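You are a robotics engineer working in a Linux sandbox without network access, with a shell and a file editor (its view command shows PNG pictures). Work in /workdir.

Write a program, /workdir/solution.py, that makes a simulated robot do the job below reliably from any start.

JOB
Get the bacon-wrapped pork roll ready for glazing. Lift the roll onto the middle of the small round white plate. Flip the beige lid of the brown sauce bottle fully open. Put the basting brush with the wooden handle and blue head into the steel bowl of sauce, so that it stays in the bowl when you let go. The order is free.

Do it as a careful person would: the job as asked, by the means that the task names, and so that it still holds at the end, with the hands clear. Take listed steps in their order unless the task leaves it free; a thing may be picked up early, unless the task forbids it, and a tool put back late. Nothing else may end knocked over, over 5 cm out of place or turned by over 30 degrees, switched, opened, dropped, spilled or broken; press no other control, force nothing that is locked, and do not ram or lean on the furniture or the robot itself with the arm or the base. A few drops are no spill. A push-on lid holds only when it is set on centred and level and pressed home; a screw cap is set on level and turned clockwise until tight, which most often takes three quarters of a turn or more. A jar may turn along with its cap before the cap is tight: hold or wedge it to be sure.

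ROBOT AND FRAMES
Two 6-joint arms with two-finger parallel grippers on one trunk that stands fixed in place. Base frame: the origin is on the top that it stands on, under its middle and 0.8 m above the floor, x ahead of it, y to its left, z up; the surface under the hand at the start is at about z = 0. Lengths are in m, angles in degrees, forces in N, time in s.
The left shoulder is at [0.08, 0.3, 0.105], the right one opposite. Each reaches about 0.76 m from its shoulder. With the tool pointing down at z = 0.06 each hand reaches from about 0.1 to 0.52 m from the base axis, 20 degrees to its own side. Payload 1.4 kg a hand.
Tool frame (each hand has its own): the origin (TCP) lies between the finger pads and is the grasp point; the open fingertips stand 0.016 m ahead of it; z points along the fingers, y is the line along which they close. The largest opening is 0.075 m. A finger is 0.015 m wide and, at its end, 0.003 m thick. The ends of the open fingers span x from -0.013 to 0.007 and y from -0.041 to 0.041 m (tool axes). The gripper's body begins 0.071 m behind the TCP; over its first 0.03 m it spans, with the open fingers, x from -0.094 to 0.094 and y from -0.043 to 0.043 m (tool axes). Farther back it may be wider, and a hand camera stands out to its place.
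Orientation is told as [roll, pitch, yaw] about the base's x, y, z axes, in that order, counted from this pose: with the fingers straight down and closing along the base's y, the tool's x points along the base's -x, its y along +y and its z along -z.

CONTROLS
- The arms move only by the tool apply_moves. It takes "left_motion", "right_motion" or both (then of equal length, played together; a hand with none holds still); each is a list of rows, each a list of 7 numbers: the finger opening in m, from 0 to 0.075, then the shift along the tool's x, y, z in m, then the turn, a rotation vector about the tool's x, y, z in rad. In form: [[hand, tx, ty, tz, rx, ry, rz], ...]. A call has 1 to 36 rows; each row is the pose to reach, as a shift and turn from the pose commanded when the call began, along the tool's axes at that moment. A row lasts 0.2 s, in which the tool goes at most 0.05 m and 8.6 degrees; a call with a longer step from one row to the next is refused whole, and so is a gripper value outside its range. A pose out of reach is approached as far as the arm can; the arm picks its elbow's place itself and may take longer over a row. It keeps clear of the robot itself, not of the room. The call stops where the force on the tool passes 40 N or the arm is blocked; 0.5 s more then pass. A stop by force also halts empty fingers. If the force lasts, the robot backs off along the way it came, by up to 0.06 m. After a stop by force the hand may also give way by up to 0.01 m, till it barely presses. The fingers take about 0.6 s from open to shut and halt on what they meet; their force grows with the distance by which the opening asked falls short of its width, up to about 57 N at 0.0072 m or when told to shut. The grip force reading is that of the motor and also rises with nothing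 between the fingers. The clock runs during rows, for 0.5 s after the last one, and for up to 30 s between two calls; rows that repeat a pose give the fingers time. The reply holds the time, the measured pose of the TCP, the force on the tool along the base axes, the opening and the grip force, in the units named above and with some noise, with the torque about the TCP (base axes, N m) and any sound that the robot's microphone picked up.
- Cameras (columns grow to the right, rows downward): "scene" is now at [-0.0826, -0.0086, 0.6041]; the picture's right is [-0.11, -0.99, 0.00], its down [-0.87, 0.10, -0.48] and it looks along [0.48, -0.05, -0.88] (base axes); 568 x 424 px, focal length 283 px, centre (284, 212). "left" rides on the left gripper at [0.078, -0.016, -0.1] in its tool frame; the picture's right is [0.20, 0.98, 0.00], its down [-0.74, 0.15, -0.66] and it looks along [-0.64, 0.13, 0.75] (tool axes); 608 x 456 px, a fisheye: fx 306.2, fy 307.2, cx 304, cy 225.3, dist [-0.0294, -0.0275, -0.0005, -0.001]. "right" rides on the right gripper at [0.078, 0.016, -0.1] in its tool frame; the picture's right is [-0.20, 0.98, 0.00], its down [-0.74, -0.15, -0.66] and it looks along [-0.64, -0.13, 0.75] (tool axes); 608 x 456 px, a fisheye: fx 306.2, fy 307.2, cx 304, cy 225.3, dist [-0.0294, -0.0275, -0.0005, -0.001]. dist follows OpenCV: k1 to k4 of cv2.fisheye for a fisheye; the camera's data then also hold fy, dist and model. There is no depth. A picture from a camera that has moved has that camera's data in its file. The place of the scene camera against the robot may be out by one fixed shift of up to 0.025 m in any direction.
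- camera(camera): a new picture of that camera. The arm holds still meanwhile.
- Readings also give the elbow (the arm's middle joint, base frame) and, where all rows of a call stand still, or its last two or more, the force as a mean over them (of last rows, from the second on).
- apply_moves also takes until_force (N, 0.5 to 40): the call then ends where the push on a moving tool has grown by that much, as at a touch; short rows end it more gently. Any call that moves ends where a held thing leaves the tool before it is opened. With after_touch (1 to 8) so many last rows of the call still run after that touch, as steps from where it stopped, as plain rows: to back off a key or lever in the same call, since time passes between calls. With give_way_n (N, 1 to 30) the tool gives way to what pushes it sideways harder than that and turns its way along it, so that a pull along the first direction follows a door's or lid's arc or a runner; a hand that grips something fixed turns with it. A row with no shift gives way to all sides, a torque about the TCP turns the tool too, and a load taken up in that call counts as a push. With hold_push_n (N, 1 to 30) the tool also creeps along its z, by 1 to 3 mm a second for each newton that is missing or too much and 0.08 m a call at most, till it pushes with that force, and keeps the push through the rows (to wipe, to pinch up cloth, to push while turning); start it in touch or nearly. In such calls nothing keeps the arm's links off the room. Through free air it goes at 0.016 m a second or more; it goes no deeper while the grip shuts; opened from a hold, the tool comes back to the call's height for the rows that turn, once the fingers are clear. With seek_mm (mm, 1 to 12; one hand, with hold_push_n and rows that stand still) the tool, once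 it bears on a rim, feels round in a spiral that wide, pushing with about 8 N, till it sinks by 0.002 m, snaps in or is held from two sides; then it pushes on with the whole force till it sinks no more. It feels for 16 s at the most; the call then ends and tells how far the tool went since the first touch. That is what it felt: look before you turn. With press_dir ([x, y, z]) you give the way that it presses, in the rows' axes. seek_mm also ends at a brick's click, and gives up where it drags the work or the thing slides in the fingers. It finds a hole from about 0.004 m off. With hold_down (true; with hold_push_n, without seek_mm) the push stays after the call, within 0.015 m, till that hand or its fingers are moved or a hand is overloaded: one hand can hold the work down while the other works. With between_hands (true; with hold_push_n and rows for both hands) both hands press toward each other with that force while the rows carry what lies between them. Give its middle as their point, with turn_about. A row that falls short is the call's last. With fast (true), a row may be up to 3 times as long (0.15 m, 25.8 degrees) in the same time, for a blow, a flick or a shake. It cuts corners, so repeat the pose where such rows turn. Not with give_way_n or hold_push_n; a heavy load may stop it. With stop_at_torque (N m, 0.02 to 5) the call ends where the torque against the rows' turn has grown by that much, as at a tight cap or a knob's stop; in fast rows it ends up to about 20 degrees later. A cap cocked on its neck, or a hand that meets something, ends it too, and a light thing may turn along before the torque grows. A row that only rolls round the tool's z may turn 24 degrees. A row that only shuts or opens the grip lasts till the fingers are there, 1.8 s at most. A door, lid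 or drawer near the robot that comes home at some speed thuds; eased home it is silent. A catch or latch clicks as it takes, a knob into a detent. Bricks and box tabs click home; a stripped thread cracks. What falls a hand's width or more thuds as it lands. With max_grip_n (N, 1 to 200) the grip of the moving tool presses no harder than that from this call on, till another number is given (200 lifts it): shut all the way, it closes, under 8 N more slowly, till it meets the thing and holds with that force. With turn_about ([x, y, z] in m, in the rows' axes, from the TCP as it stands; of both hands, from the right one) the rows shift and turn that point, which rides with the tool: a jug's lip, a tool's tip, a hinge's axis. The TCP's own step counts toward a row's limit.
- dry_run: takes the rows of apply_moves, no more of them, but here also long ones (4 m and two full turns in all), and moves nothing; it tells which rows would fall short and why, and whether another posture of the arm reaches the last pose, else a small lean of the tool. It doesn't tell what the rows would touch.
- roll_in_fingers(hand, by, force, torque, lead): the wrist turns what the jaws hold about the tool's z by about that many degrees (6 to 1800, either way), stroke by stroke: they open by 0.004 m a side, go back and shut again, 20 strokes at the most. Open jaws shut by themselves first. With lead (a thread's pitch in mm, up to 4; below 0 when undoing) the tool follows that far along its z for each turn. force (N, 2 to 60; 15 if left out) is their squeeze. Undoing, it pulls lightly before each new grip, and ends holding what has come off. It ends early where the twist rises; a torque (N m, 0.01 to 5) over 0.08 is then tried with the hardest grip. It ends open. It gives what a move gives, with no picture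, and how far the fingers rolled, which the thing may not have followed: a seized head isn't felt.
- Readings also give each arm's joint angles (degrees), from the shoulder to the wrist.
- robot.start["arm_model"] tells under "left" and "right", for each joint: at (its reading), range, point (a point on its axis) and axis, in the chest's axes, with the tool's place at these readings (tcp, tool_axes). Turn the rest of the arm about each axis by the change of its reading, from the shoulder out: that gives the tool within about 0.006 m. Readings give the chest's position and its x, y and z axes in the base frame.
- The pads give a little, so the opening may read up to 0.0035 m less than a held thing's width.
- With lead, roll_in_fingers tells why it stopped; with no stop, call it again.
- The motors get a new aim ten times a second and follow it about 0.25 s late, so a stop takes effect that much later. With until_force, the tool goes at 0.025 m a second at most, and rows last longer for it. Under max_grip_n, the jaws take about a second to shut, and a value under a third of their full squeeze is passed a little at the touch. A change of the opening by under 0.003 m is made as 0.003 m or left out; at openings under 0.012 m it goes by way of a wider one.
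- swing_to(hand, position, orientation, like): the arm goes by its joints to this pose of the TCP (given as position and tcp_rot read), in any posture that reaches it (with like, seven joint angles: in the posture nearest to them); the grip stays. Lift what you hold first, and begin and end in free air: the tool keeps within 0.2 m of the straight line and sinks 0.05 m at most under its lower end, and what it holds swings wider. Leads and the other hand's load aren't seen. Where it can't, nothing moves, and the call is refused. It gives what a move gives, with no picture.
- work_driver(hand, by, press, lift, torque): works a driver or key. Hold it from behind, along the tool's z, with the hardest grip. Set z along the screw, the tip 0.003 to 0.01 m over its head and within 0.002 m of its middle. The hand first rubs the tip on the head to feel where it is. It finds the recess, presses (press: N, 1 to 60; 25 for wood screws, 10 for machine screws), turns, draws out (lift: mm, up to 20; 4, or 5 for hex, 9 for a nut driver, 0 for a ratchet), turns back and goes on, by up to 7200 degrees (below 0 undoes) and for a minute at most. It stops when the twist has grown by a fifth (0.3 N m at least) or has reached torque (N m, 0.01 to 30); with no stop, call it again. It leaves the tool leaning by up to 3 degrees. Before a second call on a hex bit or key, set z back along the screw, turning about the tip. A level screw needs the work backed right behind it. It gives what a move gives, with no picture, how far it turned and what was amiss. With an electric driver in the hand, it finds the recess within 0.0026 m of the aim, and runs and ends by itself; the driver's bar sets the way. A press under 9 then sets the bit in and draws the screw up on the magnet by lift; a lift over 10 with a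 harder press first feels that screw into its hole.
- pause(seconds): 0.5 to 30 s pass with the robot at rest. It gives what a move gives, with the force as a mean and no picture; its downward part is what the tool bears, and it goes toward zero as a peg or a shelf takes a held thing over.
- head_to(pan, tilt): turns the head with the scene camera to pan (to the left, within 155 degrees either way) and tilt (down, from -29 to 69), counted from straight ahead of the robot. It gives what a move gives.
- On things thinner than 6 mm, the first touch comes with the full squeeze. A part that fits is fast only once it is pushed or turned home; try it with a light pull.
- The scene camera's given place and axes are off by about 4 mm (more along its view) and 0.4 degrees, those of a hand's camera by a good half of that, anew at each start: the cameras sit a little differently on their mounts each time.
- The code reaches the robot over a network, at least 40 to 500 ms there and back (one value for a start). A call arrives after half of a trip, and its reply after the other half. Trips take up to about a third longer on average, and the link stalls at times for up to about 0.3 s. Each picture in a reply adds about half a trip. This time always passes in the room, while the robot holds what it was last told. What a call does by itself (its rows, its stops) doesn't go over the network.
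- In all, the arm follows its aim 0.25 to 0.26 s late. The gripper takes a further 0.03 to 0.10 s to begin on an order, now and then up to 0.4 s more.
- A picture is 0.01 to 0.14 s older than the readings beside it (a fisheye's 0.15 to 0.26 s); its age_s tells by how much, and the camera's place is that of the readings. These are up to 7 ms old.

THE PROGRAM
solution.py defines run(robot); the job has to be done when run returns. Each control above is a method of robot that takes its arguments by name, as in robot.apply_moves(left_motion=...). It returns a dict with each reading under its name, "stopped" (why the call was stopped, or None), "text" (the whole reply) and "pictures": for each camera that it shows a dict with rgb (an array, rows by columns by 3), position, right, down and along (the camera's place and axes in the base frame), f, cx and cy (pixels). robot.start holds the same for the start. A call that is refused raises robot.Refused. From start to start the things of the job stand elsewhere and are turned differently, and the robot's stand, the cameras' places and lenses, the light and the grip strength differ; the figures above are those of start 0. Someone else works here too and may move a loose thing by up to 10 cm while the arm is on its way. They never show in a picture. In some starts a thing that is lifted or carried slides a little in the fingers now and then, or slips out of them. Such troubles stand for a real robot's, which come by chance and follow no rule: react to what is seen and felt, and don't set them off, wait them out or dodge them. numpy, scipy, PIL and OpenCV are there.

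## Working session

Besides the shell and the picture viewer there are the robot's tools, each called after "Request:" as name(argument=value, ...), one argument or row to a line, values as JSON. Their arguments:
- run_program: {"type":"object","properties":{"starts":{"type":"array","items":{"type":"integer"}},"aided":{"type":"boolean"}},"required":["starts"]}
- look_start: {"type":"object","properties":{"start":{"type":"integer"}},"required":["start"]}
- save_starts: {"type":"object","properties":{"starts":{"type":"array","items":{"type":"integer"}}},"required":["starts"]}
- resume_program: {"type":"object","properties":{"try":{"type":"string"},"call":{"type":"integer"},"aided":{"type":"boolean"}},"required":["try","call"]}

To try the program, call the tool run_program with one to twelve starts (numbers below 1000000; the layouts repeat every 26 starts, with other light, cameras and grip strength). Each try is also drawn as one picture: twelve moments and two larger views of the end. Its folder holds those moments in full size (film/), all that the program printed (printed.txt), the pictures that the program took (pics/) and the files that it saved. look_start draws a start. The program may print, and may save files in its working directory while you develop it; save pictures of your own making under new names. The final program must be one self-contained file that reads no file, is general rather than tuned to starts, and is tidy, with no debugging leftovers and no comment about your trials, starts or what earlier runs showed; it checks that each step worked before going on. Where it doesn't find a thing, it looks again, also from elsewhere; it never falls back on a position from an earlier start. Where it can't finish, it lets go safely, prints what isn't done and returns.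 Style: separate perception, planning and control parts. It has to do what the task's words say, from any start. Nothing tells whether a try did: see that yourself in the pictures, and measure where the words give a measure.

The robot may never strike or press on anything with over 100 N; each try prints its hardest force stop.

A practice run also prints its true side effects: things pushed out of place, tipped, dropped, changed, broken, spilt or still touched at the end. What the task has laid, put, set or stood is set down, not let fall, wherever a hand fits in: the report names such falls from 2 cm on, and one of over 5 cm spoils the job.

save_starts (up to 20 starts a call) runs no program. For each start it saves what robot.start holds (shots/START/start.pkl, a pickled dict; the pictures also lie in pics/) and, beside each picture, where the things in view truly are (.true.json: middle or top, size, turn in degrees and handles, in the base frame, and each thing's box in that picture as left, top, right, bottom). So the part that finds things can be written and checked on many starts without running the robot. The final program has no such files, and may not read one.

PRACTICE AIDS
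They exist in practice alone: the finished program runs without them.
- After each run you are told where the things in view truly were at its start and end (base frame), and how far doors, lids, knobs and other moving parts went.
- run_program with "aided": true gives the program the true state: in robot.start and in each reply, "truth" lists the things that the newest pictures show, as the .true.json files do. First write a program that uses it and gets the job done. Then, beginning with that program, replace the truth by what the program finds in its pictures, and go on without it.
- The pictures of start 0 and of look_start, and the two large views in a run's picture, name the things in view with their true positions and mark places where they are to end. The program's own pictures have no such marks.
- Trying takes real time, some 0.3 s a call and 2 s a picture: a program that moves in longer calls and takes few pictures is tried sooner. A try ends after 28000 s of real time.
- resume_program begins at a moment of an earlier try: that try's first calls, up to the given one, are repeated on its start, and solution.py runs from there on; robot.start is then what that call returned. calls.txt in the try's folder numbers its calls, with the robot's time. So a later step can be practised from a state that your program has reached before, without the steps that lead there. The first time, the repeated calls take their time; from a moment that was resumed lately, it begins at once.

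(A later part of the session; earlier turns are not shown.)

```bash
cd /workdir && cut -c1-220 runs/023_start39/log.txt | sed -n 1,150p
```

```text
   solve 0.55 77 [-1.4  0.4 -0.3  2.5  1.3 -1.7  2.5  1.  -0.8] [ 1.5  0.8 -0.5 -2.2 -0.8 -0.1  0.6 -0.7 -2.9]
   detect plate v7 left [ 0.3796 -0.1051  0.0265] 0.71 T [0.38, -0.12, 0.006] -90.0  
   detect plate v14 right [ 0.3869 -0.1089  0.0165] 0.93 T [0.38, -0.12, 0.006] -90.0  
   detect bowl v7 left [ 0.4407 -0.2601  0.0627] 0.4 T [0.44, -0.285, 0.026] -90.0 0 
   detect bowl v14 right [ 0.449  -0.2724  0.051 ] 0.87 T [0.44, -0.285, 0.026] -90.0 0 
   detect roll v7 left [  0.4308   0.1968   0.041  100.7524] 0.82 T [0.438, 0.184, 0.043]   
   detect roll v14 right [  0.4386   0.1957   0.0374 101.7459] 0.94 T [0.438, 0.184, 0.043]   
   detect brush v7 left [  0.2568  -0.2602   0.0293 270.0402   9.3526] 0.43 T [0.251, -0.271, 0.022] -92.0 11 
   detect brush v14 right [  0.2634  -0.2633   0.0199 272.1898   4.0138] 0.84 T [0.251, -0.271, 0.022] -92.0 11 
   detect bottle v7 left [0.241  0.0073 0.1896] 0.82 T [0.239, 0.0, 0.191]   -0.0
   detect bottle v14 right [0.2439 0.0067 0.1856] 0.82 T [0.239, 0.0, 0.191]   -0.0
   detect plate v15 scene [ 0.3683 -0.1175  0.0287] 1.0 T [0.38, -0.12, 0.006] -90.0  
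   detect bowl v15 scene [ 0.4312 -0.2854  0.0585] 0.93 T [0.44, -0.285, 0.026] -90.0 0 
   detect roll v15 scene [ 0.4226  0.1799  0.058  99.0107] 0.99 T [0.438, 0.184, 0.043]   
   detect brush v15 scene [  0.2475  -0.2744   0.014  263.5834  17.9087] 0.98 T [0.251, -0.271, 0.022] -92.0 11 
   detect bottle v15 scene [0.2364 0.0047 0.1848] 0.85 T [0.239, 0.0, 0.191]   -0.0
   align_scene [ 0.0153  0.0095 -0.0092]
   set_clutter 68
#34 l t64 cpu8.8 go<inspect n7 aim [0.381 0.193 0.128] err [-1.9 -0.3  0. ] F [-1.9, 0.7, 0.1] w 0.075 
   detect roll v18 left [  0.435    0.1965   0.0408 102.3081] 0.9 T [0.438, 0.184, 0.043]   
   observe roll True [  0.435    0.1965   0.0408 102.3081]
INJECT shift roll [-0.0681 -0.0029  0.    ]
   plan_grasp left (180, 65, 0) 0.075
#36 l t68 cpu0.6 go<approach n11 aim [0.361 0.222 0.105] err [ 1.6 -0.   0.1] F [-1.7, -0.7, -1.3] w 0.075 
   detect roll v19 left [  0.4287   0.2002   0.0456 101.2977] 0.93 T [0.438, 0.184, 0.043]   
   observe roll True [  0.4287   0.2002   0.0456 101.2977]
#38 l t72 cpu0.7 go<inspect n7 aim [0.371 0.241 0.116] err [-0.1 -1.1 -0.8] F [3.0, 0.4, 1.1] w 0.075 
   detect roll v20 left [  0.4275   0.2011   0.0498 103.4895] 0.9 T [0.438, 0.184, 0.043]   
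   observe roll True [  0.4266   0.2019   0.0497 102.333 ]
   plan_grasp left (180, 65, 0) 0.075
#40 l t76 cpu0.6 go<approach n7 aim [0.42  0.231 0.114] err [-0.3 -0.3  1.2] F [-2.6, -0.4, -2.5] w 0.075 
   detect roll v21 left [  0.4287   0.2019   0.053  100.2872] 0.93 T [0.438, 0.184, 0.043]   
   observe roll True [  0.4293   0.2001   0.0494 100.935 ]
#42 l t78 cpu0.3 pick_up<carry n2 aim [0.425 0.223 0.1  ] err [-0.2  1.1  0.9] F [0.2, 0.4, 0.9] w 0.075 
#43 l t81 cpu0.0 feel<pick_up n11 aim [0.429 0.2   0.05 ] err [0.4 0.6 1.5] F [-0.9, 0.5, 1.8] w 0.075 
#44 l t85 cpu0.0 shut<pick_up n1 aim [0.429 0.2   0.05 ] err [1.1 0.5 0.3] F [2.9, -0.5, 1.4] w 0.0525 
#45 l t86 cpu0.0 pick_up<carry n2 aim [0.429 0.2   0.08 ] err [-1.4  1.  -3.3] F [0.5, 0.9, -3.7] w 0.0493 
   load v22 [ 0.3 -0.   1.3] change [0. 0. 0.] 0.0 [  0.4279   0.2009   0.0757 100.8806] T [0.434, 0.185, 0.066]   
INJECT shift plate [ 0.0585 -0.001   0.    ]
TROUBLE the roll cannot be brought to the plate
#48 l t90 cpu0.4 feel<withdraw n12 aim [0.428 0.2   0.051] err [0. 0. 0.] F [-4.7, 1.2, 0.8] w 0.0493 stopped in row 9 (left hand): the force on the tool changed by as much as was asked; the commanded pose now lies on th
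#49 l t92 cpu0.0 open<withdraw n1 aim [0.428 0.2   0.051] err [-0.  -0.  -0.4] F [-3.6, 0.6, -1.1] w 0.075 
#50 l t94 cpu0.0 back_out<withdraw n5 aim [0.423 0.225 0.105] err [ 1.4  1.1 -2.8] F [-1.0, 0.2, -2.0] w 0.075 
#51 l t98 cpu0.0 go<withdraw n11 aim [0.27 0.32 0.26] err [ 2.  -1.5  0.3] F [-0.3, -1.5, -2.1] w 0.075 
   detect plate v24 scene [ 0.3833 -0.1079  0.02  ] 1.0 T [0.38, -0.12, 0.006] -90.0  
#53 l t101 cpu0.7 go<inspect n7 aim [0.392 0.152 0.141] err [-0.2 -0.4 -1.2] F [-2.4, 1.5, -1.8] w 0.075 
   detect roll v25 left [  0.4265   0.1908   0.0452 101.789 ] 0.94 T [0.433, 0.184, 0.043]   
   observe roll True [  0.4265   0.1908   0.0452 101.789 ]
   plan_grasp left (180, 65, 0) 0.075
#55 l t107 cpu0.5 go<approach n17 aim [0.42 0.22 0.11] err [0.6 1.5 0.6] F [0.3, -0.2, 0.5] w 0.075 
   detect roll v26 left [  0.4252   0.202    0.0515 100.0363] 0.87 T [0.433, 0.184, 0.043]   
   observe roll True [  0.427    0.195    0.043  100.0893]
#57 l t109 cpu0.3 pick_up<carry n2 aim [0.423 0.218 0.094] err [-0.7  1.3  0.8] F [0.0, 0.3, 1.2] w 0.075 
#58 l t112 cpu0.0 feel<pick_up n11 aim [0.427 0.195 0.044] err [-1.1 -0.2  0.9] F [1.2, 0.3, 1.3] w 0.075 
#59 l t116 cpu0.0 shut<pick_up n1 aim [0.427 0.195 0.044] err [0.5 0.4 0.7] F [3.0, 0.3, 1.6] w 0.0525 
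#60 l t117 cpu0.0 pick_up<carry n2 aim [0.427 0.195 0.074] err [-1.6  0.5 -2.6] F [0.1, -0.4, -4.7] w 0.0493 
   load v27 [ 0.5 -0.   1.7] change [0. 0. 0.] 0.0 [ 0.4254  0.1952  0.0696 99.9843] T [0.43, 0.185, 0.066]   
   plan_drop 100
#63 l t124 cpu0.5 go<set_down n21 aim [ 0.4   -0.111  0.078] err [-1.3  1.3 -1.4] F [-6.4, 7.2, -4.8] w 0.0493 
   load v29 [ 0.5 -0.   1.7] change [0. 0. 0.] 0.0 [ 0.3992 -0.1096  0.0745 99.7908] T [0.395, -0.119, 0.069]   
   detect plate v29 left [ 0.3842 -0.1108  0.0245] 1.0 T [0.38, -0.12, 0.006] -90.0  
   observe plate True [ 0.3842 -0.1108  0.0245]
#65 l t127 cpu0.1 set_down<carry n4 aim [ 0.384 -0.111  0.053] err [-1.4  2.3 -3.7] F [3.6, -5.8, -0.9] w 0.0493 
   load v30 [ 0.5 -0.   1.7] change [0. 0. 0.] 0.0 [ 0.3827 -0.1085  0.0478 99.8651] T [0.378, -0.117, 0.041]   
#67 l t129 cpu0.1 settle<set_down n1 aim [ 0.386 -0.113  0.057] err [-0.7  1.2  0.2] F [-3.7, 5.0, -3.8] w 0.0493 
#68 l t130 cpu0.0 settle<set_down n1 aim [ 0.385 -0.112  0.053] err [-1.5  2.2 -1.7] F [2.5, -3.1, -0.9] w 0.0493 
#69 l t131 cpu0.0 feel<set_down n5 aim [ 0.382 -0.108  0.049] err [0. 0. 0.] F [-2.8, 2.8, -3.8] w 0.0493 stopped in row 2 (left hand): the force on the tool changed by as much as was asked; the commanded pose now lies o
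#70 l t133 cpu0.0 open<set_down n1 aim [ 0.382 -0.108  0.049] err [ 1.9 -2.3  0.3] F [0.1, 0.7, -0.7] w 0.075 
#71 l t135 cpu0.0 back_out<set_down n4 aim [ 0.379 -0.084  0.103] err [ 2.9 -2.3  0.2] F [4.1, -5.3, 0.8] w 0.075 
   detect roll v31 left [  0.3825  -0.1057   0.0402 101.596 ] 0.87 T [0.379, -0.12, 0.029]   
   observe roll True [  0.3825  -0.1057   0.0402 101.596 ]
#73 l t138 cpu1.0 go<inspect n2 aim [ 0.368 -0.063  0.111] err [-0.2 -1.1 -0.1] F [4.4, -5.7, 2.2] w 0.075 
   detect plate v32 left [ 0.3855 -0.1091  0.0245] 0.88 T [0.38, -0.12, 0.006] -90.0  
   observe plate True [ 0.3848 -0.1101  0.0246]
   detect roll v32 left [  0.3816  -0.1048   0.0411 102.5772] 0.82 T [0.379, -0.12, 0.029]   
   observe roll True [  0.3823  -0.1056   0.04   102.1728]
   verify True 0.0052
#75 l t143 cpu0.4 go<withdraw n14 aim [0.27 0.32 0.26] err [-1.8  0.4 -4. ] F [-0.5, 1.1, -0.1] w 0.075 
#77 r t146 cpu0.5 go<inspect n5 aim [ 0.194 -0.251  0.141] err [-0.8  1.9  1.7] F [1.0, 0.2, 0.5] w 0.075 
   detect brush v34 right [  0.2706  -0.268    0.0131 265.6272  14.7425] 0.96 T [0.251, -0.271, 0.022] -92.0 11 
   observe brush True [  0.2571  -0.2644   0.0257 265.6272  14.7425]
   plan_grasp right (180, 80, 0, 0.033) 0.045
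#79 r t152 cpu1.0 go<approach n15 aim [ 0.26  -0.226  0.097] err [-2.2 -0.7  1.3] F [0.0, 0.5, 1.0] w 0.0449 
   detect brush v35 right [  0.1477  -0.2196   0.0041 334.4776   3.078 ] 0.99 T [0.14, -0.224, 0.005] -27.0 179 
   observe brush True [  0.1481  -0.2199   0.005  334.4776   3.078 ]
#81 r t155 cpu0.8 go<inspect n5 aim [ 0.183 -0.205  0.14 ] err [ 0.7 -0.3 -0.7] F [2.2, -0.1, 1.7] w 0.0449 
   detect brush v36 right [  0.1497  -0.2163  -0.0021 333.6206   2.3222] 1.0 T [0.14, -0.224, 0.005] -27.0 179 
   observe brush True [  0.147   -0.2194   0.0061 335.302   -0.6757]
   plan_grasp right (0, 90, 0, 0.033) 0.03
#83 r t163 cpu3.7 go<approach n15 aim [ 0.118 -0.206  0.086] err [ 3.3 -1.1  7.3] F [0.7, 0.7, 1.0] w 0.03 
   detect brush v37 right [  0.1459  -0.2196   0.009  334.6919  -0.5139] 1.0 T [0.14, -0.224, 0.005] -27.0 179 
   observe brush True [  0.1459  -0.2195   0.0097 334.7681  -1.0474]
#85 r t166 cpu0.6 pick_up<carry n2 aim [ 0.117 -0.206  0.075] err [0.3 0.2 0.2] F [-0.1, 0.8, 0.7] w 0.03 
#86 r t167 cpu0.0 feel<pick_up n10 aim [ 0.116 -0.206  0.029] err [ 1.1 -0.3 46.2] F [0.3, 1.5, 0.9] w 0.03 
#87 r t168 cpu0.0 feel<pick_up n5 aim [ 0.116 -0.205  0.007] err [ 1.5 -0.4 68.2] F [0.3, 1.0, 1.9] w 0.03 
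#88 r t171 cpu0.0 shut<pick_up n1 aim [ 0.116 -0.205  0.007] err [ 1.  -0.2 67.7] F [-0.8, 0.1, -1.0] w 0.0 
#89 r t173 cpu0.0 open<pick_up n1 aim [ 0.116 -0.205  0.007] err [ 0.6  0.3 67.4] F [-0.7, -1.7, -0.5] w 0.03 
TROUBLE the fingers did not close on the brush
#90 r t175 cpu0.0 back_out<withdraw n5 aim [ 0.117 -0.206  0.067] err [ 2.3  1.8 58.4] F [-0.8, -0.7, -2.5] w 0.03 
#91 r t177 cpu0.0 go<withdraw n8 aim [ 0.27 -0.32  0.26] err [-1.7 -2.7 -1.4] F [0.7, 0.7, -2.2] w 0.03 
#93 r t182 cpu0.5 go<inspect n12 aim [ 0.146 -0.219  0.11 ] err [ 0.2 -2.3  0.9] F [1.7, 1.3, 1.0] w 0.03 
   detect brush v39 right [  0.1479  -0.2173   0.0021 334.5809   0.7906] 1.0 T [0.14, -0.224, 0.005] -27.0 179 
   observe brush True [  0.1454  -0.2193   0.0095 334.8152  -0.5649]
   plan_grasp right (180, 80, 0, 0.08) 0.03
#95 r t193 cpu5.7 go<approach n20 aim [ 0.086 -0.192  0.089] err [-0.6 -0.4  0.3] F [1.4, 1.3, 1.9] w 0.03 
   detect brush v40 right [  0.1497  -0.2198   0.0113 334.4857   5.5365] 0.95 T [0.14, -0.224, 0.005] -27.0 179 
   observe brush True [  0.1471  -0.2181   0.0052 334.9671  -0.6578]
#97 r t196 cpu0.5 pick_up<carry n2 aim [ 0.086 -0.189  0.07 ] err [ 0.2 -1.3  6.7] F [-1.0, 1.0, 0.9] w 0.03 
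#98 r t197 cpu0.0 feel<pick_up n10 aim [ 0.078 -0.186  0.025] err [ 8.2 -4.9 51.8] F [-0.8, 0.8, 1.5] w 0.03 
#99 r t198 cpu0.0 feel<pick_up n5 aim [ 0.074 -0.184  0.003] err [11.9 -6.6 73.4] F [-0.9, 0.9, 1.1] w 0.03 
#100 r t201 cpu0.0 shut<pick_up n1 aim [ 0.074 -0.184  0.003] err [12.5 -6.4 73.1] F [-0.5, 1.1, 0.0] w 0.0 
#101 r t203 cpu0.0 open<pick_up n1 aim [ 0.074 -0.184  0.003] err [12.5 -6.4 73.1] F [-0.4, 0.1, -0.2] w 0.03 
TROUBLE the fingers did not close on the brush
#102 r t205 cpu0.0 back_out<withdraw n5 aim [ 0.084 -0.189  0.062] err [10.8 -4.2 62. ] F [-1.6, -0.5, -2.1] w 0.03 
#103 r t210 cpu0.0 go<withdraw n21 aim [ 0.27 -0.32  0.26] err [ 0.1 -0.3  0.2] F [-0.1, -1.0, 1.2] w 0.03 
#105 r t215 cpu0.5 go<inspect n12 aim [ 0.19  -0.24   0.126] err [ 0.2 -0.4  0.8] F [0.9, -0.1, 1.4] w 0.03 
   detect brush v42 right [  0.1479  -0.215    0.0012 331.607    3.1679] 0.95 T [0.14, -0.224, 0.005] -27.0 179 
   observe brush True [  0.1465  -0.2178   0.0056 334.9781  -0.8525]
   plan_grasp right (180, 90, 0, 0.033) 0.03
#107 r t223 cpu4.8 go<approach n11 aim [ 0.118 -0.204  0.086] err [-0.8 -0.3  0.3] F [-0.6, -0.6, 0.7] w 0.03 
   detect brush v43 right [  0.1457  -0.2179   0.0074 334.7167   1.4968] 0.97 T [0.14, -0.224, 0.005] -27.0 179 
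   observe brush True [  0.1461  -0.218    0.0056 334.8403  -0.49  ]
#109 r t226 cpu0.6 pick_up<carry n2 aim [ 0.117 -0.204  0.071] err [0.2 0.5 0.8] F [0.9, 1.3, 5.3] w 0.03 
#110 r t227 cpu0.0 feel<pick_up n10 aim [ 0.116 -0.204  0.025] err [ 0.4  0.  45.9] F [-0.6, 1.4, 9.2] w 0.03 
#111 r t228 cpu0.0 feel<pick_up n5 aim [ 0.116 -0.204  0.003] err [ 0.6 -0.1 67.9] F [-1.3, 1.0, 9.5] w 0.03 
#112 r t231 cpu0.0 shut<pick_up n1 aim [ 0.116 -0.204  0.003] err [-3.4 -8.6 67.4] F [-1.9, -2.6, 9.2] w 0.0 
#113 r t234 cpu0.0 open<pick_up n1 aim [ 0.116 -0.204  0.003] err [-1.9 -8.1 68.5] F [1.2, -0.5, 0.5] w 0.03 
TROUBLE the fingers did not close on the brush
#114 r t236 cpu0.0 back_out<withdraw n4 aim [ 0.117 -0.204  0.063] err [ 1.   1.6 57.1] F [0.2, -1.9, -2.8] w 0.03 
#115 r t241 cpu0.1 go<withdraw n22 aim [ 0.27 -0.32  0.26] err [-2.1 -0.6  1.3] F [-0.7, -0.5, -1.2] w 0.03 
#117 r t245 cpu0.5 go<inspect n9 aim [ 0.181 -0.202  0.141] err [0.2 0.1 1.5] F [1.0, 0.7, 1.2] w 0.03 
   detect brush v45 right [  0.1505  -0.2163  -0.002  333.5762   2.3475] 1.0 T [0.14, -0.224, 0.005] -27.0 179 
   observe brush True [  0.1463  -0.2184   0.0083 334.7031   0.4203]
   plan_grasp right (0, 90, 0, 0.033) 0.03
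#119 r t256 cpu5.9 go<approach n18 aim [ 0.116 -0.204  0.088] err [ 1.5 -1.   0.6] F [1.1, 1.5, 1.2] w 0.03 
   detect brush v46 right [  0.1453  -0.2192   0.0097 334.7877  -0.5285] 1.0 T [0.14, -0.224, 0.005] -27.0 179 
   observe brush True [  0.1463  -0.2195   0.0097 334.925   -1.1982]
#121 r t259 cpu0.6 pick_up<carry n1 aim [ 0.118 -0.206  0.075] err [ 1.7 -0.3  0.6] F [0.1, 1.4, 1.3] w 0.03 
#122 r t260 cpu0.0 feel<pick_up n10 aim [ 0.117 -0.206  0.029] err [ 1.7 -0.8 45.9] F [1.1, -0.9, 0.8] w 0.03 
#123 r t261 cpu0.0 feel<pick_up n5 aim [ 0.116 -0.205  0.007] err [ 2.1 -1.  67.7] F [1.3, -0.6, 0.8] w 0.03 
#124 r t265 cpu0.0 shut<pick_up n1 aim [ 0.116 -0.205  0.007] err [ 2.3 -0.5 67.8] F [0.1, 0.9, 0.9] w 0.0 
#125 r t267 cpu0.0 open<pick_up n1 aim [ 0.116 -0.205  0.007] err [ 2.3 -0.6 67.8] F [0.0, 0.9, -0.1] w 0.03 
TROUBLE the fingers did not close on the brush
#126 r t269 cpu0.0 back_out<withdraw n5 aim [ 0.117 -0.206  0.067] err [ 2.8  0.6 58.3] F [-1.4, -0.8, -1.7] w 0.03 
#127 r t271 cpu0.0 go<withdraw n8 aim [ 0.27 -0.32  0.26] err [-0.8 -0.7 -0.2] F [-1.7, 1.0, -2.6] w 0.03 
#129 r t276 cpu0.5 go<inspect n12 aim [ 0.146 -0.219  0.11 ] err [-0.1 -0.9  1.3] F [-0.4, 0.6, 1.9] w 0.03 
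   detect brush v48 right [  0.1493  -0.2164  -0.001  333.8895   2.1496] 1.0 T [0.14, -0.224, 0.005] -27.0 179 
   observe brush True [  0.1459  -0.2194   0.0091 335.008   -0.5744]
   plan_grasp right (180, 80, 0, 0.08) 0.03
#131 r t288 cpu7.0 go<approach n20 aim [ 0.087 -0.192  0.088] err [-0.3 -0.5  1.4] F [0.6, 0.7, 1.6] w 0.03 
```

```bash
cd /workdir && cat src/5_planning.py src/4_control.py
```

```text
# ---------------------------------------------------------------------------
# Planning: clearances, routes, viewpoints, grasps and the work on the lid
# ---------------------------------------------------------------------------

LEAST_GAP, AMPLE_GAP = 0.005, 0.035
LEAST_SLACK, AMPLE_SLACK = 3.0, 12.0
LOW_THINGS = 0.02  # boards and trays up to this height do not show as clutter
CRUISE_HEIGHT, CARRY_HEIGHT = 0.1, 0.042
TRUNK = np.array([-0.02, 0.0, 0.8]), 0.06


def finger_points(opening):
    return np.array([[x, side * (opening / 2 + y), z, 0.0] for z, back, front, thick in FINGER_SECTIONS
                     for x in np.linspace(back, front, 2 + int((front - back) / 0.018))
                     for y in (0, thick) for side in (-1, 1)])


def hand_spheres(camera):
    """Palm, motor and camera in the tool frame."""
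    palm = [[x, y, -0.074, 0.012] for x in np.linspace(-0.085, -0.003, 6)
            for y in np.linspace(-0.036, 0.036, 5)]
    behind = np.asarray(camera) + [0.008, 0, -0.01]
    return np.vstack([palm, beads([-0.042, 0, -0.1], [-0.042, 0, -0.2], 0.031, 5),
                      beads([0, behind[1], -0.122], behind, 0.007, 5), [[*behind, 0.019]]])


def home_pose(arm):
    return np.array([0.27, 0.32 * arm.side, 0.26]), pointing(0, 55)


class Body:
    """One arm's shape: `ends` (fingers and load), `hand` and `links`, as spheres."""

    def __init__(self, arm, opening, load=None):
        self.arm = arm
        self.tool_ends = finger_points(opening)
        if load is not None:
            self.tool_ends = np.vstack([self.tool_ends, placed(load.thing.SHAPE, load.pose)])
        self.tool_hand = hand_spheres(arm.model.told_mount[0])

    def parts(self, q):
        p, rot, points, axes = self.arm.chain.links(q + self.arm.model.offsets)
        wrist = unit(points[4] - points[5] - axes[5] * (axes[5] @ (points[4] - points[5])))
        links = np.vstack([beads(at_height(points[0], 0.03), points[1], 0.05, 3),
                           beads(points[1], points[2], 0.042, 7), beads(points[2], points[3], 0.045, 7),
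                           beads(points[4], points[4] + 0.03 * wrist, 0.042, 2)])
        return placed(self.tool_ends, (p, rot)), placed(self.tool_hand, (p, rot)), links

    def spheres(self, q):
        return np.vstack(self.parts(q))


class Space:
    """The room that one arm has with that opening and load; `alone` takes the other arm as parked."""

    def __init__(self, world, arm, opening, load=None, alone=False):
        self.world = world
        self.arm = arm
        self.body = Body(arm, opening, load)
        self.things = [thing for thing in world.known() if load is None or thing is not load.thing]
        other = arm.rig.other(arm)
        posture = other.solve(home_pose(other)) if alone else other.aim
        self.other = Body(other, other.opening).spheres(posture)

    def measure(self, q, touch=()):
        """The arm's least distance from all but what its ends may `touch`, and its hand's lowest height."""
        ends, hand, links = self.body.parts(q)
        rest = np.vstack([hand, links[3:]])
        whole = np.vstack([ends, rest])
        tool = whole[:len(ends) + len(hand)]
        clutter = self.world.clutter
        # Clutter reaches farther than its points, and the arm is slimmer than its spheres:
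        # a pose that is clear only by the narrower measure is just acceptable.
        own, barely = sphere_gap(tool, links[:7]), LEAST_GAP + 0.001
        gaps = [max(column_gap(tool, clutter * [1, 1, 1.5], 0.03), min(column_gap(tool, clutter, 0.005), barely)),
                max(own, min(own + 0.008, barely)), sphere_gap(whole, self.other),
                (hand[:, 2] - hand[:, 3]).min() - LOW_THINGS, column_gap(tool, *TRUNK)]
        gaps += [thing.gap(rest if thing in touch else whole) for thing in self.things]
        return min(gaps), (tool[:, 2] - tool[:, 3]).min()

    def rate(self, poses, touch=()):
        """From 0 to 2 for room and reach at these poses; minus infinity where one is impossible."""
        path = self.arm.solve_all(poses, slack=LEAST_SLACK)
        if path is None:
            return -np.inf
        gap = min(self.measure(q, touch)[0] for q in path)
        if gap < LEAST_GAP:
            return -np.inf
        return min(gap / AMPLE_GAP, 1) + min(min(map(self.arm.chain.slack, path)) / AMPLE_SLACK, 1)

    def _vias(self, start, goal):
        middle = straight(start, goal, np.linalg.norm(goal[0] - start[0]) / 1.9 + 1e-6, 360)[0]
        poses = [home_pose(self.arm)]
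        for pose in (start, goal, middle):
            poses += [moved(pose, 0.05 * UP), moved(pose, 0.12 * UP), backed(pose, 0.06)]
            poses += [(at_height(pose[0], 0.27), pointing(self.arm.azimuth(pose[0]), 45))]
        poses += [moved(middle, 0.07 * level(direction)) for direction in range(0, 360, 90)]
        return [q for q in map(self.arm.solve, poses) if q is not None]

    def _leg(self, start, end, pace):
        tool_pose = self.arm.model.tool_pose
        return (self.arm.solve_all(straight(tool_pose(start), tool_pose(end), *pace), start, slack=0.0)
                or self.arm.joint_path(start, end, pace))

    def route(self, goal, height, pace):
        """Motor angles to a pose: the shortest way that keeps its distance and its height."""
        arm = self.arm
        end = arm.solve(goal)
        if end is None:
            raise Trouble(f"the {arm.hand} arm cannot reach where it is to go")
        nodes = [arm.aim, end] + self._vias(arm.target, goal)
        places = np.array([arm.model.tool_pose(q)[0] for q in nodes])
        lengths = cdist(places, places) + 0.001 * cdist(nodes, nodes, "chebyshev") + 0.02
        chains = [(0, *vias, 1) for count in range(3) for vias in permutations(range(2, len(nodes)), count)]
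        chains.sort(key=lambda chain: lengths[chain[:-1], chain[1:]].sum())
        at_ends = np.array([self.measure(q) for q in nodes[:2]])

        def clear(q, ramp):
            """Next to its ends a route may be as tight and as low as they are."""
            away = np.linalg.norm(places[:2] - arm.model.tool_pose(q)[0], axis=1)
            needed = np.minimum((at_ends + ramp * away[:, None]).min(0), (0.015 + 0.05 * ramp, height))
            return np.all(self.measure(q) >= needed - 0.004)

        for ramp in (0.25, 0.08, 0.0):
            verdicts = {}
            for chain in chains:
                legs = list(zip(chain, chain[1:]))
                for a, b in legs:
                    if (a, b) not in verdicts and all(verdicts.get(leg, True) for leg in legs):
                        verdicts[a, b] = clear(nodes[b], ramp) and all(
                            clear(q, ramp) for q in self._leg(nodes[a], nodes[b], (0.025, 8.0)))
                if all(verdicts.get(leg) for leg in legs):
                    return [q for a, b in legs for q in self._leg(nodes[a], nodes[b], pace) + [nodes[b]]][:-1]
        raise Trouble(f"no free way was found for the {arm.hand} arm")

    def viewpoint(self, things, unlike=(), tried=()):
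        """A pose from which the hand's camera sees the things, best not along the `unlike` directions."""
        arm, aim = self.arm, things[0].place
        points = [thing.spheres()[:, :3] for thing in things]
        screens = np.vstack([self.other] + [thing.spheres() for thing in self.things if thing not in things])
        lens = copy(arm.model.lens)
        lens.usable = lens.usable & ~arm.model.gripper_mask(arm.opening)
        options = []
        for swing, dip, (back, out) in product(range(-100, 101, 20), (45, 60, 75, 90),
                                               ((0.1, 0), (0.14, 0), (0.2, 0), (0.14, 0.07))):
            pose = backed((aim + out * level(arm.azimuth(aim)), pointing(arm.azimuth(aim) + swing, dip)), back)
            score = self.rate([pose])
            if score == -np.inf:
                continue
            lens.position, lens.rot = compose(pose, arm.model.mount())
            blocks = np.vstack([screens, self.body.parts(arm.solve(pose))[2]])
            shown = min(np.mean(lens.sees(lens.pixels(each)) & ~hidden(lens.position, each, blocks))
                        for each in points)
            along = pose[1][:, 2]
            novelty = min((np.linalg.norm(along - other) for other in unlike), default=1)
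            repeats = sum(np.linalg.norm(along - other) < 0.25 for other in tried)
            options.append((score + 4 * min(shown, 0.9) + 1.5 * min(novelty, 0.5) - 2 * repeats
                            - 0.002 * abs(swing) - 0.008 * abs(dip - 65) - 40 * (back + out - 0.1) ** 2, pose))
        return best_of(options, f"the {arm.hand} hand has no view of the {things[0].name}")


def best_of(options, otherwise):
    """The choice with the highest score among pairs of score and choice."""
    score, choice = max(options, key=lambda option: option[0], default=(-np.inf, None))
    if score == -np.inf:
        raise Trouble(otherwise)
    return choice


def squared(pose):
    """A long thing's pose in the tool frame, once the jaws have turned its sides to face them."""
    place, axes = pose
    normal = unit(np.cross(axes[:, 0], [0, np.sign(axes[1, 1]), 0]))
    return place, np.column_stack([axes[:, 0], np.cross(normal, axes[:, 0]), normal])


Grasp = namedtuple("Grasp", "arm style pose opening")  # the tool's pose in the thing's frame


class Errand:
    """How one thing is taken up and set down at its goal."""

    HOVER = 0.07      # length of the straight approach
    LIFT = 0.03
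    GRIP_FORCE = 0.0
    WIDTHS = ()       # finger openings that show a proper hold
    TOUCH_DOWN = 0.0  # the last stretch of the approach, on which the fingers may meet the support
    OVERREACH = 0.0   # how far past the planned grip they feel for it

    def __init__(self, world, thing, goal):
        self.world, self.thing, self.goal = world, thing, goal
        self.failed = []
        self.released = False  # whether the hand has set it down at its goal

    def grasps(self):
        """Yields a style, the tool's pose in the thing's frame, the opening and a penalty."""
        raise NotImplementedError

    def stations(self, direction):
        """The thing's poses, headed that way: over the goal, nearly there, and pressed home."""
        raise NotImplementedError

    def is_done(self):
        raise NotImplementedError

    def approaches(self):
        """The directions in which the fingers are likely to come."""
        return [pointing(self.thing.state[3] + end, 75)[:, 2] for end in (0, 180)]

    def pick_poses(self, grasp):
        """Tool poses: hovering, gripping, lifted."""
        pose = compose(self.thing.pose(), grasp.pose)
        return backed(pose, self.HOVER), pose, moved(pose, self.LIFT * UP)

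    def drop_poses(self, arm, load, direction):
        """Tool poses: with the goal in view, the three stations, and drawn back."""
        over, near, home = (compose(pose, invert(load.pose)) for pose in self.stations(direction))
        camera = compose(over, arm.model.told_mount)[0]
        ray = over[1] @ [-0.3, 0.0, 0.95]
        spot = camera + ray * (self.goal.place[2] - camera[2]) / min(ray[2], -0.3)
        return moved(over, at_height(self.goal.place - spot, 0)), over, near, home, backed(near, 0.05)

    def _drops(self, arm, load, width, step):
        space = Space(self.world, arm, width + 0.02, load, alone=True)
        empty = Space(self.world, arm, width + 0.02, alone=True)
        empty.things = space.things
        for direction in range(0, 360, step):
            poses = self.drop_poses(arm, load, direction)
            score = space.rate(poses[:4], touch=(self.goal,))
            if score > -np.inf:
                yield min(score, empty.rate(poses[3:], touch=(self.world.plate,))), direction

    def plan_drop(self, arm):
        """The heading in which to set the held thing down."""
        now = heading(compose(arm.target, arm.load.pose)[1][:, 0])
        return best_of([(score - 0.002 * abs(wrap(direction - now)), direction)
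                        for score, direction in self._drops(arm, arm.load, arm.opening, 10)],
                       f"the {self.thing.name} cannot be brought to the {self.goal.name}")

    def _rate_pick(self, grasp):
        """The fingers had better miss the plate and the roll, but may graze them."""
        poses = self.pick_poses(grasp)
        fingers = placed(finger_points(grasp.opening), poses[1])
        grazed = [thing for thing in (self.world.plate, self.world.roll)
                  if thing is not self.thing and thing.state is not None]
        depth = sum(max(0.0, 0.01 - thing.gap(fingers)) for thing in grazed)
        space = Space(self.world, grasp.arm, grasp.opening, alone=True)
        return space.rate(poses, (self.thing, *grazed)) - 70 * depth

    def plan_grasp(self, arms):
        """The best grasp with which the goal is reached too; those that cannot win are not rated."""
        options, best = [], -np.inf
        for (style, pose, opening, penalty), arm in product(sorted(self.grasps(), key=lambda row: row[3]), arms):
            if 3.9 - penalty < best:
                break
            grasp = Grasp(arm, style, pose, opening)
            score = self._rate_pick(grasp) - penalty - 0.3 * self.failed.count((arm, style))
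            if score + 1.9 > best:
                drops = self._drops(arm, Load(self.thing, squared(invert(pose))), np.mean(self.WIDTHS), 20)
                options.append((score + max(drops, default=[-np.inf])[0], grasp))
                best = max(best, options[-1][0])
        return best_of(options, f"no hand can take the {self.thing.name} to the {self.goal.name}")


class RollErrand(Errand):
    GRIP_FORCE = 6.0
    WIDTHS = (0.038, 0.064)
    OFF_CENTRE = 0.014

    def __init__(self, world):
        super().__init__(world, world.roll, world.plate)

    def grasps(self):
        for end, dip, lean in product((0, 180), (50, 58, 65, 75, 90, 105, 120), (0, -15, 15)):
            rot = turn([1, 0, 0], lean) @ pointing(end, dip)
            lowest = placed(finger_points(FULL_OPENING), (np.zeros(3), rot))[:, 2].min()
            rise = max(0.001, 0.006 - Roll.HEIGHT - lowest)
            yield (end, dip, lean), (rise * UP, rot), FULL_OPENING, 0.03 * abs(lean) + 0.004 * abs(dip - 70)

    def resting_place(self):
        return self.goal.place + (Plate.FLOOR - Plate.HEIGHT + Roll.HEIGHT) * UP

    def stations(self, direction):
        return [(self.resting_place() + rise * UP, turn(UP, direction)) for rise in (0.045, 0.016, -0.008)]

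    def is_done(self):
        return flat_distance(self.thing.place, self.goal.place) < self.OFF_CENTRE


class BrushErrand(Errand):
    HOVER = 0.075
    LIFT = 0.045
    GRIP_FORCE = 25.0
    WIDTHS = (0.007, 0.024)
    TOUCH_DOWN, OVERREACH = 0.014, 0.008

    def __init__(self, world):
        super().__init__(world, world.brush, world.bowl)

    def grasps(self):
        for end, dip, lean, along, opening in product((180, 0), (55, 70, 80, 90, 105, 120), (0, -14, 14, -28, 28),
                                                      (0.033, 0.057, 0.08), (0.045, 0.03)):
            rot = turn([1, 0, 0], lean) @ pointing(end, dip)
            penalty = 0.006 * abs(dip - 80) + 0.06 * abs(lean) + 15 * (along - 0.033) + 20 * (0.045 - opening)
            yield (end, dip, lean, along), (np.array([-along, 0, 0]) - 0.005 * rot[:, 2], rot), opening, penalty

    def stations(self, direction):
        """The head goes to the foot of the far wall: only from there does the brush not tip out."""
        poses = []
        for out, height, slope in ((0.022, 0.072, -8), (0.032, 0.013, -29), (0.041, 0.008, -29.5)):
            axes = Brush.axes([0, 0, 0, direction, slope])
            tip = self.goal.place + out * level(direction) + (height - Bowl.HEIGHT) * UP
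            poses.append((tip - Brush.HALF_LENGTH * axes[:, 0], axes))
        return poses

    def is_done(self):
        tip, rim = self.thing.tip, self.goal.place
        return flat_distance(tip, rim) < Bowl.RADIUS and tip[2] < rim[2] - 0.025 and self.thing.state[4] < -18


class LidPlan:
    """One hand holds the bottle; the other lifts the tab with its shut fingers and turns the lid over."""

    FINGERTIP = np.array([0.001, 0.0, TIP_AHEAD])
    FULLY_OPEN = 150.0

    def __init__(self, bottle, holder, hold, opener, slant, dip):
        self.bottle, self.holder, self.opener = bottle, holder, opener
        self.hold = hold    # rotation of the holding hand
        self.slant = slant  # of the opening fingers, against the way from the tab to the hinge
        self.dip = dip
        self.reach = 0.008  # of the fingertips past the middle of the tab

    def hold_poses(self):
        """In front of the bottle, and round its body."""
        grip = backed((self.bottle.place - 0.061 * UP, self.hold), -0.003)
        return backed(grip, 0.057), grip

    def _with_tip_at(self, point):
        rot = pointing(self.bottle.tab + 180 + self.slant, self.dip, -90 * np.sign(self.slant))
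        return point - rot @ self.FINGERTIP, rot

    def under_tab(self):
        sine = np.sin(np.radians(self.slant))
        return self._with_tip_at(self.bottle.place + (0.0215 + 0.0042 * abs(sine)) * level(self.bottle.tab)
                                 + self.reach * sine * level(self.bottle.tab - 90)
                                 - (0.0045 + 0.012 * np.sin(np.radians(self.dip))) * UP)

    def before_tab(self):
        return moved(self.under_tab(), -0.035 * level(self.bottle.tab + 180 + self.slant))

    def watching(self):
        return moved(backed(self.under_tab(), 0.065), 0.04 * UP)

    def on_arc(self, angle, radius=0.037):
        hinge, axes = self.bottle.lid_pose(angle)
        return self._with_tip_at(hinge + radius * axes[:, 0] - 0.003 * np.sign(self.slant) * axes[:, 1])

    def sweep(self, start, end):
        """From outside under the raised lid, and round the hinge."""
        entry = float(np.clip(start - 16, 6, 110))
        return ([self.on_arc(entry, 0.057), self.on_arc(entry, 0.045)]
                + [self.on_arc(angle) for angle in np.linspace(entry + 18, end, 2 + int((end - entry) / 15))])

    def unsweep(self):
        """Back from the open lid and out."""
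        return [self.on_arc(110, 0.042), self.on_arc(90, 0.055), backed(self.on_arc(90, 0.055), 0.05)]

    def opener_poses(self):
        return [self.watching(), self.before_tab(), self.under_tab(), self.on_arc(30), self.on_arc(90),
                self.on_arc(self.FULLY_OPEN + 10), self.unsweep()[-1]]

    @classmethod
    def choose(cls, world, rig):
        bottle = world.bottle
        swept = np.vstack([bottle.lid_spheres(angle) for angle in (50, 100, cls.FULLY_OPEN)])
        options = []
        for holder in rig.arms:
            opener = rig.other(holder)
            holding, opening = Space(world, holder, FULL_OPENING, alone=True), Space(world, opener, 0, alone=True)
            holds, flips = [], []
            for swing, dip in product(range(-80, 81, 10), (5, 13)):
                plan = cls(bottle, holder, pointing(holder.azimuth(bottle.place) + swing, dip), opener, 0, 0)
                score = holding.rate(plan.hold_poses(), (bottle,)) - 0.02 * dip
                if score > -np.inf:
                    shape = np.vstack([holding.body.spheres(q) for q in holder.solve_all(plan.hold_poses())])
                    holds.append((score, plan.hold, shape))
            for slant, sign, dip in product((45, 58, 70, 80, 90, 100), (-1, 1), (2, 14, 25)):
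                plan = cls(bottle, holder, None, opener, sign * slant, dip)
                score = opening.rate(plan.opener_poses(), (bottle,)) - 0.02 * (abs(slant - 73) + dip)
                fingers = placed(finger_points(0), plan.on_arc(cls.FULLY_OPEN + 5))
                if score > -np.inf and column_gap(fingers, bottle.place, Bottle.CAP_RADIUS) > 0.001:
                    shape = np.vstack([opening.body.spheres(q) for q in opener.solve_all(plan.opener_poses())])
                    flips.append((score, plan, np.vstack([shape, swept])))
            for (hold_score, hold, shape), (score, plan, other) in product(holds, flips):
                gap = sphere_gap(shape, other)
                if gap > LEAST_GAP:
                    options.append((hold_score + score + min(gap / 0.025, 1),
                                    cls(bottle, holder, hold, opener, plan.slant, plan.dip)))
        return best_of(options, "the hands cannot get at the bottle's lid")


# ---------------------------------------------------------------------------
# Control: moves in true poses, gripping, pictures
# ---------------------------------------------------------------------------

MAX_ROWS = 36
# Paces: the longest shift and turn in one row.
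BRISK = (0.036, 7.5)
GENTLE = (0.015, 4.0)
SLOW = (0.005, 2.0)
JOINT_STIFFNESS = np.array([200.0, 250.0, 250.0, 22.0, 15.0, 20.0])

Load = namedtuple("Load", "thing pose")  # a held thing and its pose in the tool frame


class Rig:
    """The robot with its newest readings."""

    def __init__(self, robot):
        self.robot = robot
        self.reply = robot.start
        self.models = {hand: HandModel(robot.start, hand) for hand in HANDS}
        self.arms = [Arm(self, hand) for hand in HANDS]

    def other(self, arm):
        return self.arms[1 - self.arms.index(arm)]

    def call(self, control, **arguments):
        try:
            reply = getattr(self.robot, control)(**arguments)
        except self.robot.Refused as refusal:
            raise Trouble(f"{control} was refused: {refusal}") from refusal
        self.reply = {**self.reply, **reply}
        return reply

    def picture(self, camera):
        return self.call("camera", camera=camera)["pictures"][camera]


class Arm:
    """One arm. Its poses are true ones: the calibrated offsets are taken out here."""

    def __init__(self, rig, hand):
        self.rig = rig
        self.hand = hand
        self.side = 1 if hand == "left" else -1
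        self.model = rig.models[hand]
        self.chain = self.model.chain
        self.aim = self.angles
        self.grip = min(FULL_OPENING, self.opening)
        self.load = None

    @property
    def angles(self):
        return self.model.motor_angles(self.rig.reply)

    @property
    def pose(self):
        return self.model.tool_pose(self.angles)

    @property
    def target(self):
        """The pose last commanded."""
        return self.model.tool_pose(self.aim)

    @property
    def opening(self):
        return self.rig.reply[self.hand + "_gripper_width"]

    @property
    def holding(self):
        return self.grip == 0 and self.opening > 0.006

    def azimuth(self, point):
        return heading(np.asarray(point) - self.chain.points[0])

    def distance(self, point):
        return flat_distance(point, self.chain.points[0])

    def solve(self, pose, near=None, slack=1.5):
        """Motor angles for a true pose; None where the joints do not allow it."""
        seed = self.chain.reference if near is None else near
        q = self.chain.inverse(pose, seed + self.model.offsets)
        if q is None or self.chain.slack(q - self.model.offsets) < slack:
            return None
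        return q - self.model.offsets

    def solve_all(self, poses, near=None, slack=1.5):
        path = []
        for pose in poses:
            near = self.solve(pose, near, slack)
            if near is None:
                return None
            path.append(near)
        return path

    def joint_path(self, start, end, pace=BRISK):
        """Motor angles from `start` to `end`, so close together that `pace` is kept."""
        count = 1
        while True:
            path = [start + (end - start) * k / count for k in range(count + 1)]
            poses = [self.chain.forward(q) for q in path]
            excess = max(max(np.linalg.norm(a[0] - b[0]) / pace[0], angle_between(a[1], b[1]) / pace[1])
                         for a, b in zip(poses, poses[1:]))
            if excess <= 1:
                return path[1:]
            count = int(np.ceil(count * excess))

    def play(self, path, grip=None, rest=1, **options):
        """Runs motor angles as rows. Returns why the robot stopped early, or None."""
        if grip is not None:
            self.grip = float(np.clip(grip, 0, FULL_OPENING))
        path = list(path) + [path[-1]] * rest
        for begin in range(0, len(path), MAX_ROWS):
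            part = path[begin:begin + MAX_ROWS]
            origin, axes = self.chain.forward(self.aim)
            rows = [[self.grip, *(axes.T @ (p - origin)).tolist(),
                     *cv2.Rodrigues(axes.T @ rot)[0].ravel().tolist()]
                    for p, rot in map(self.chain.forward, part)]
            reply = self.rig.call("apply_moves", **{self.hand + "_motion": rows}, **options)
            self.aim = part[-1]
            if reply["stopped"]:
                self.aim = self.angles
                return reply["stopped"]
        return None

    def run(self, path, **options):
        """As `play`, where a stop is not expected."""
        reason = self.play(path, **options)
        if reason:
            raise Trouble(f"the {self.hand} arm was stopped: {reason}")

    def path_through(self, poses, pace):
        stations = [self.target, *poses]
        steps = [step for a, b in zip(stations, stations[1:]) for step in straight(a, b, *pace)]
        path = self.solve_all(steps, self.aim, slack=0.0)
        if path is None:
            raise Trouble(f"the {self.hand} arm cannot reach along its path")
        return path

    def line(self, *poses, pace=GENTLE, **options):
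        self.run(self.path_through(poses, pace), **options)

    def feel(self, pose, force):
        """Moves slowly until the push has grown by `force`; returns how far it stayed short."""
        reason = self.play(self.path_through([pose], SLOW), until_force=force)
        return float(np.linalg.norm(pose[0] - self.pose[0])) if reason else 0.0

    def settle(self, pose):
        """Trims the command until the soft joints have brought the tool to that place."""
        for _ in range(2):
            error = pose[0] - self.pose[0]
            if 0.0012 < np.linalg.norm(error) < 0.012:
                self.line(moved(self.target, error))

    def press(self, q, force, point):
        """Aims so far beyond `q` that the soft joints, held there, exert `force` at `point`."""
        _, _, points, axes = self.chain.links(q + self.model.offsets)
        torques = np.cross(axes, point - points) @ force
        self.run(self.joint_path(self.aim, q + np.degrees(torques / JOINT_STIFFNESS), SLOW))

    def resync(self):
        """In free air the arm rests near its aim, so the readings correct the reckoned aim."""
        (p, rot), (q, other) = self.pose, self.target
        lost = not self.holding and (np.linalg.norm(p - q) > 0.006 or angle_between(rot, other) > 2)
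        self.aim = self.aim + (1.0 if lost else 0.35) * (self.angles - self.aim)

    def shut(self, force):
        self.play([self.aim], grip=0.0, rest=5, max_grip_n=force)

    def open(self, opening):
        self.load = None
        self.play([self.aim], grip=opening, rest=3, max_grip_n=200)
```

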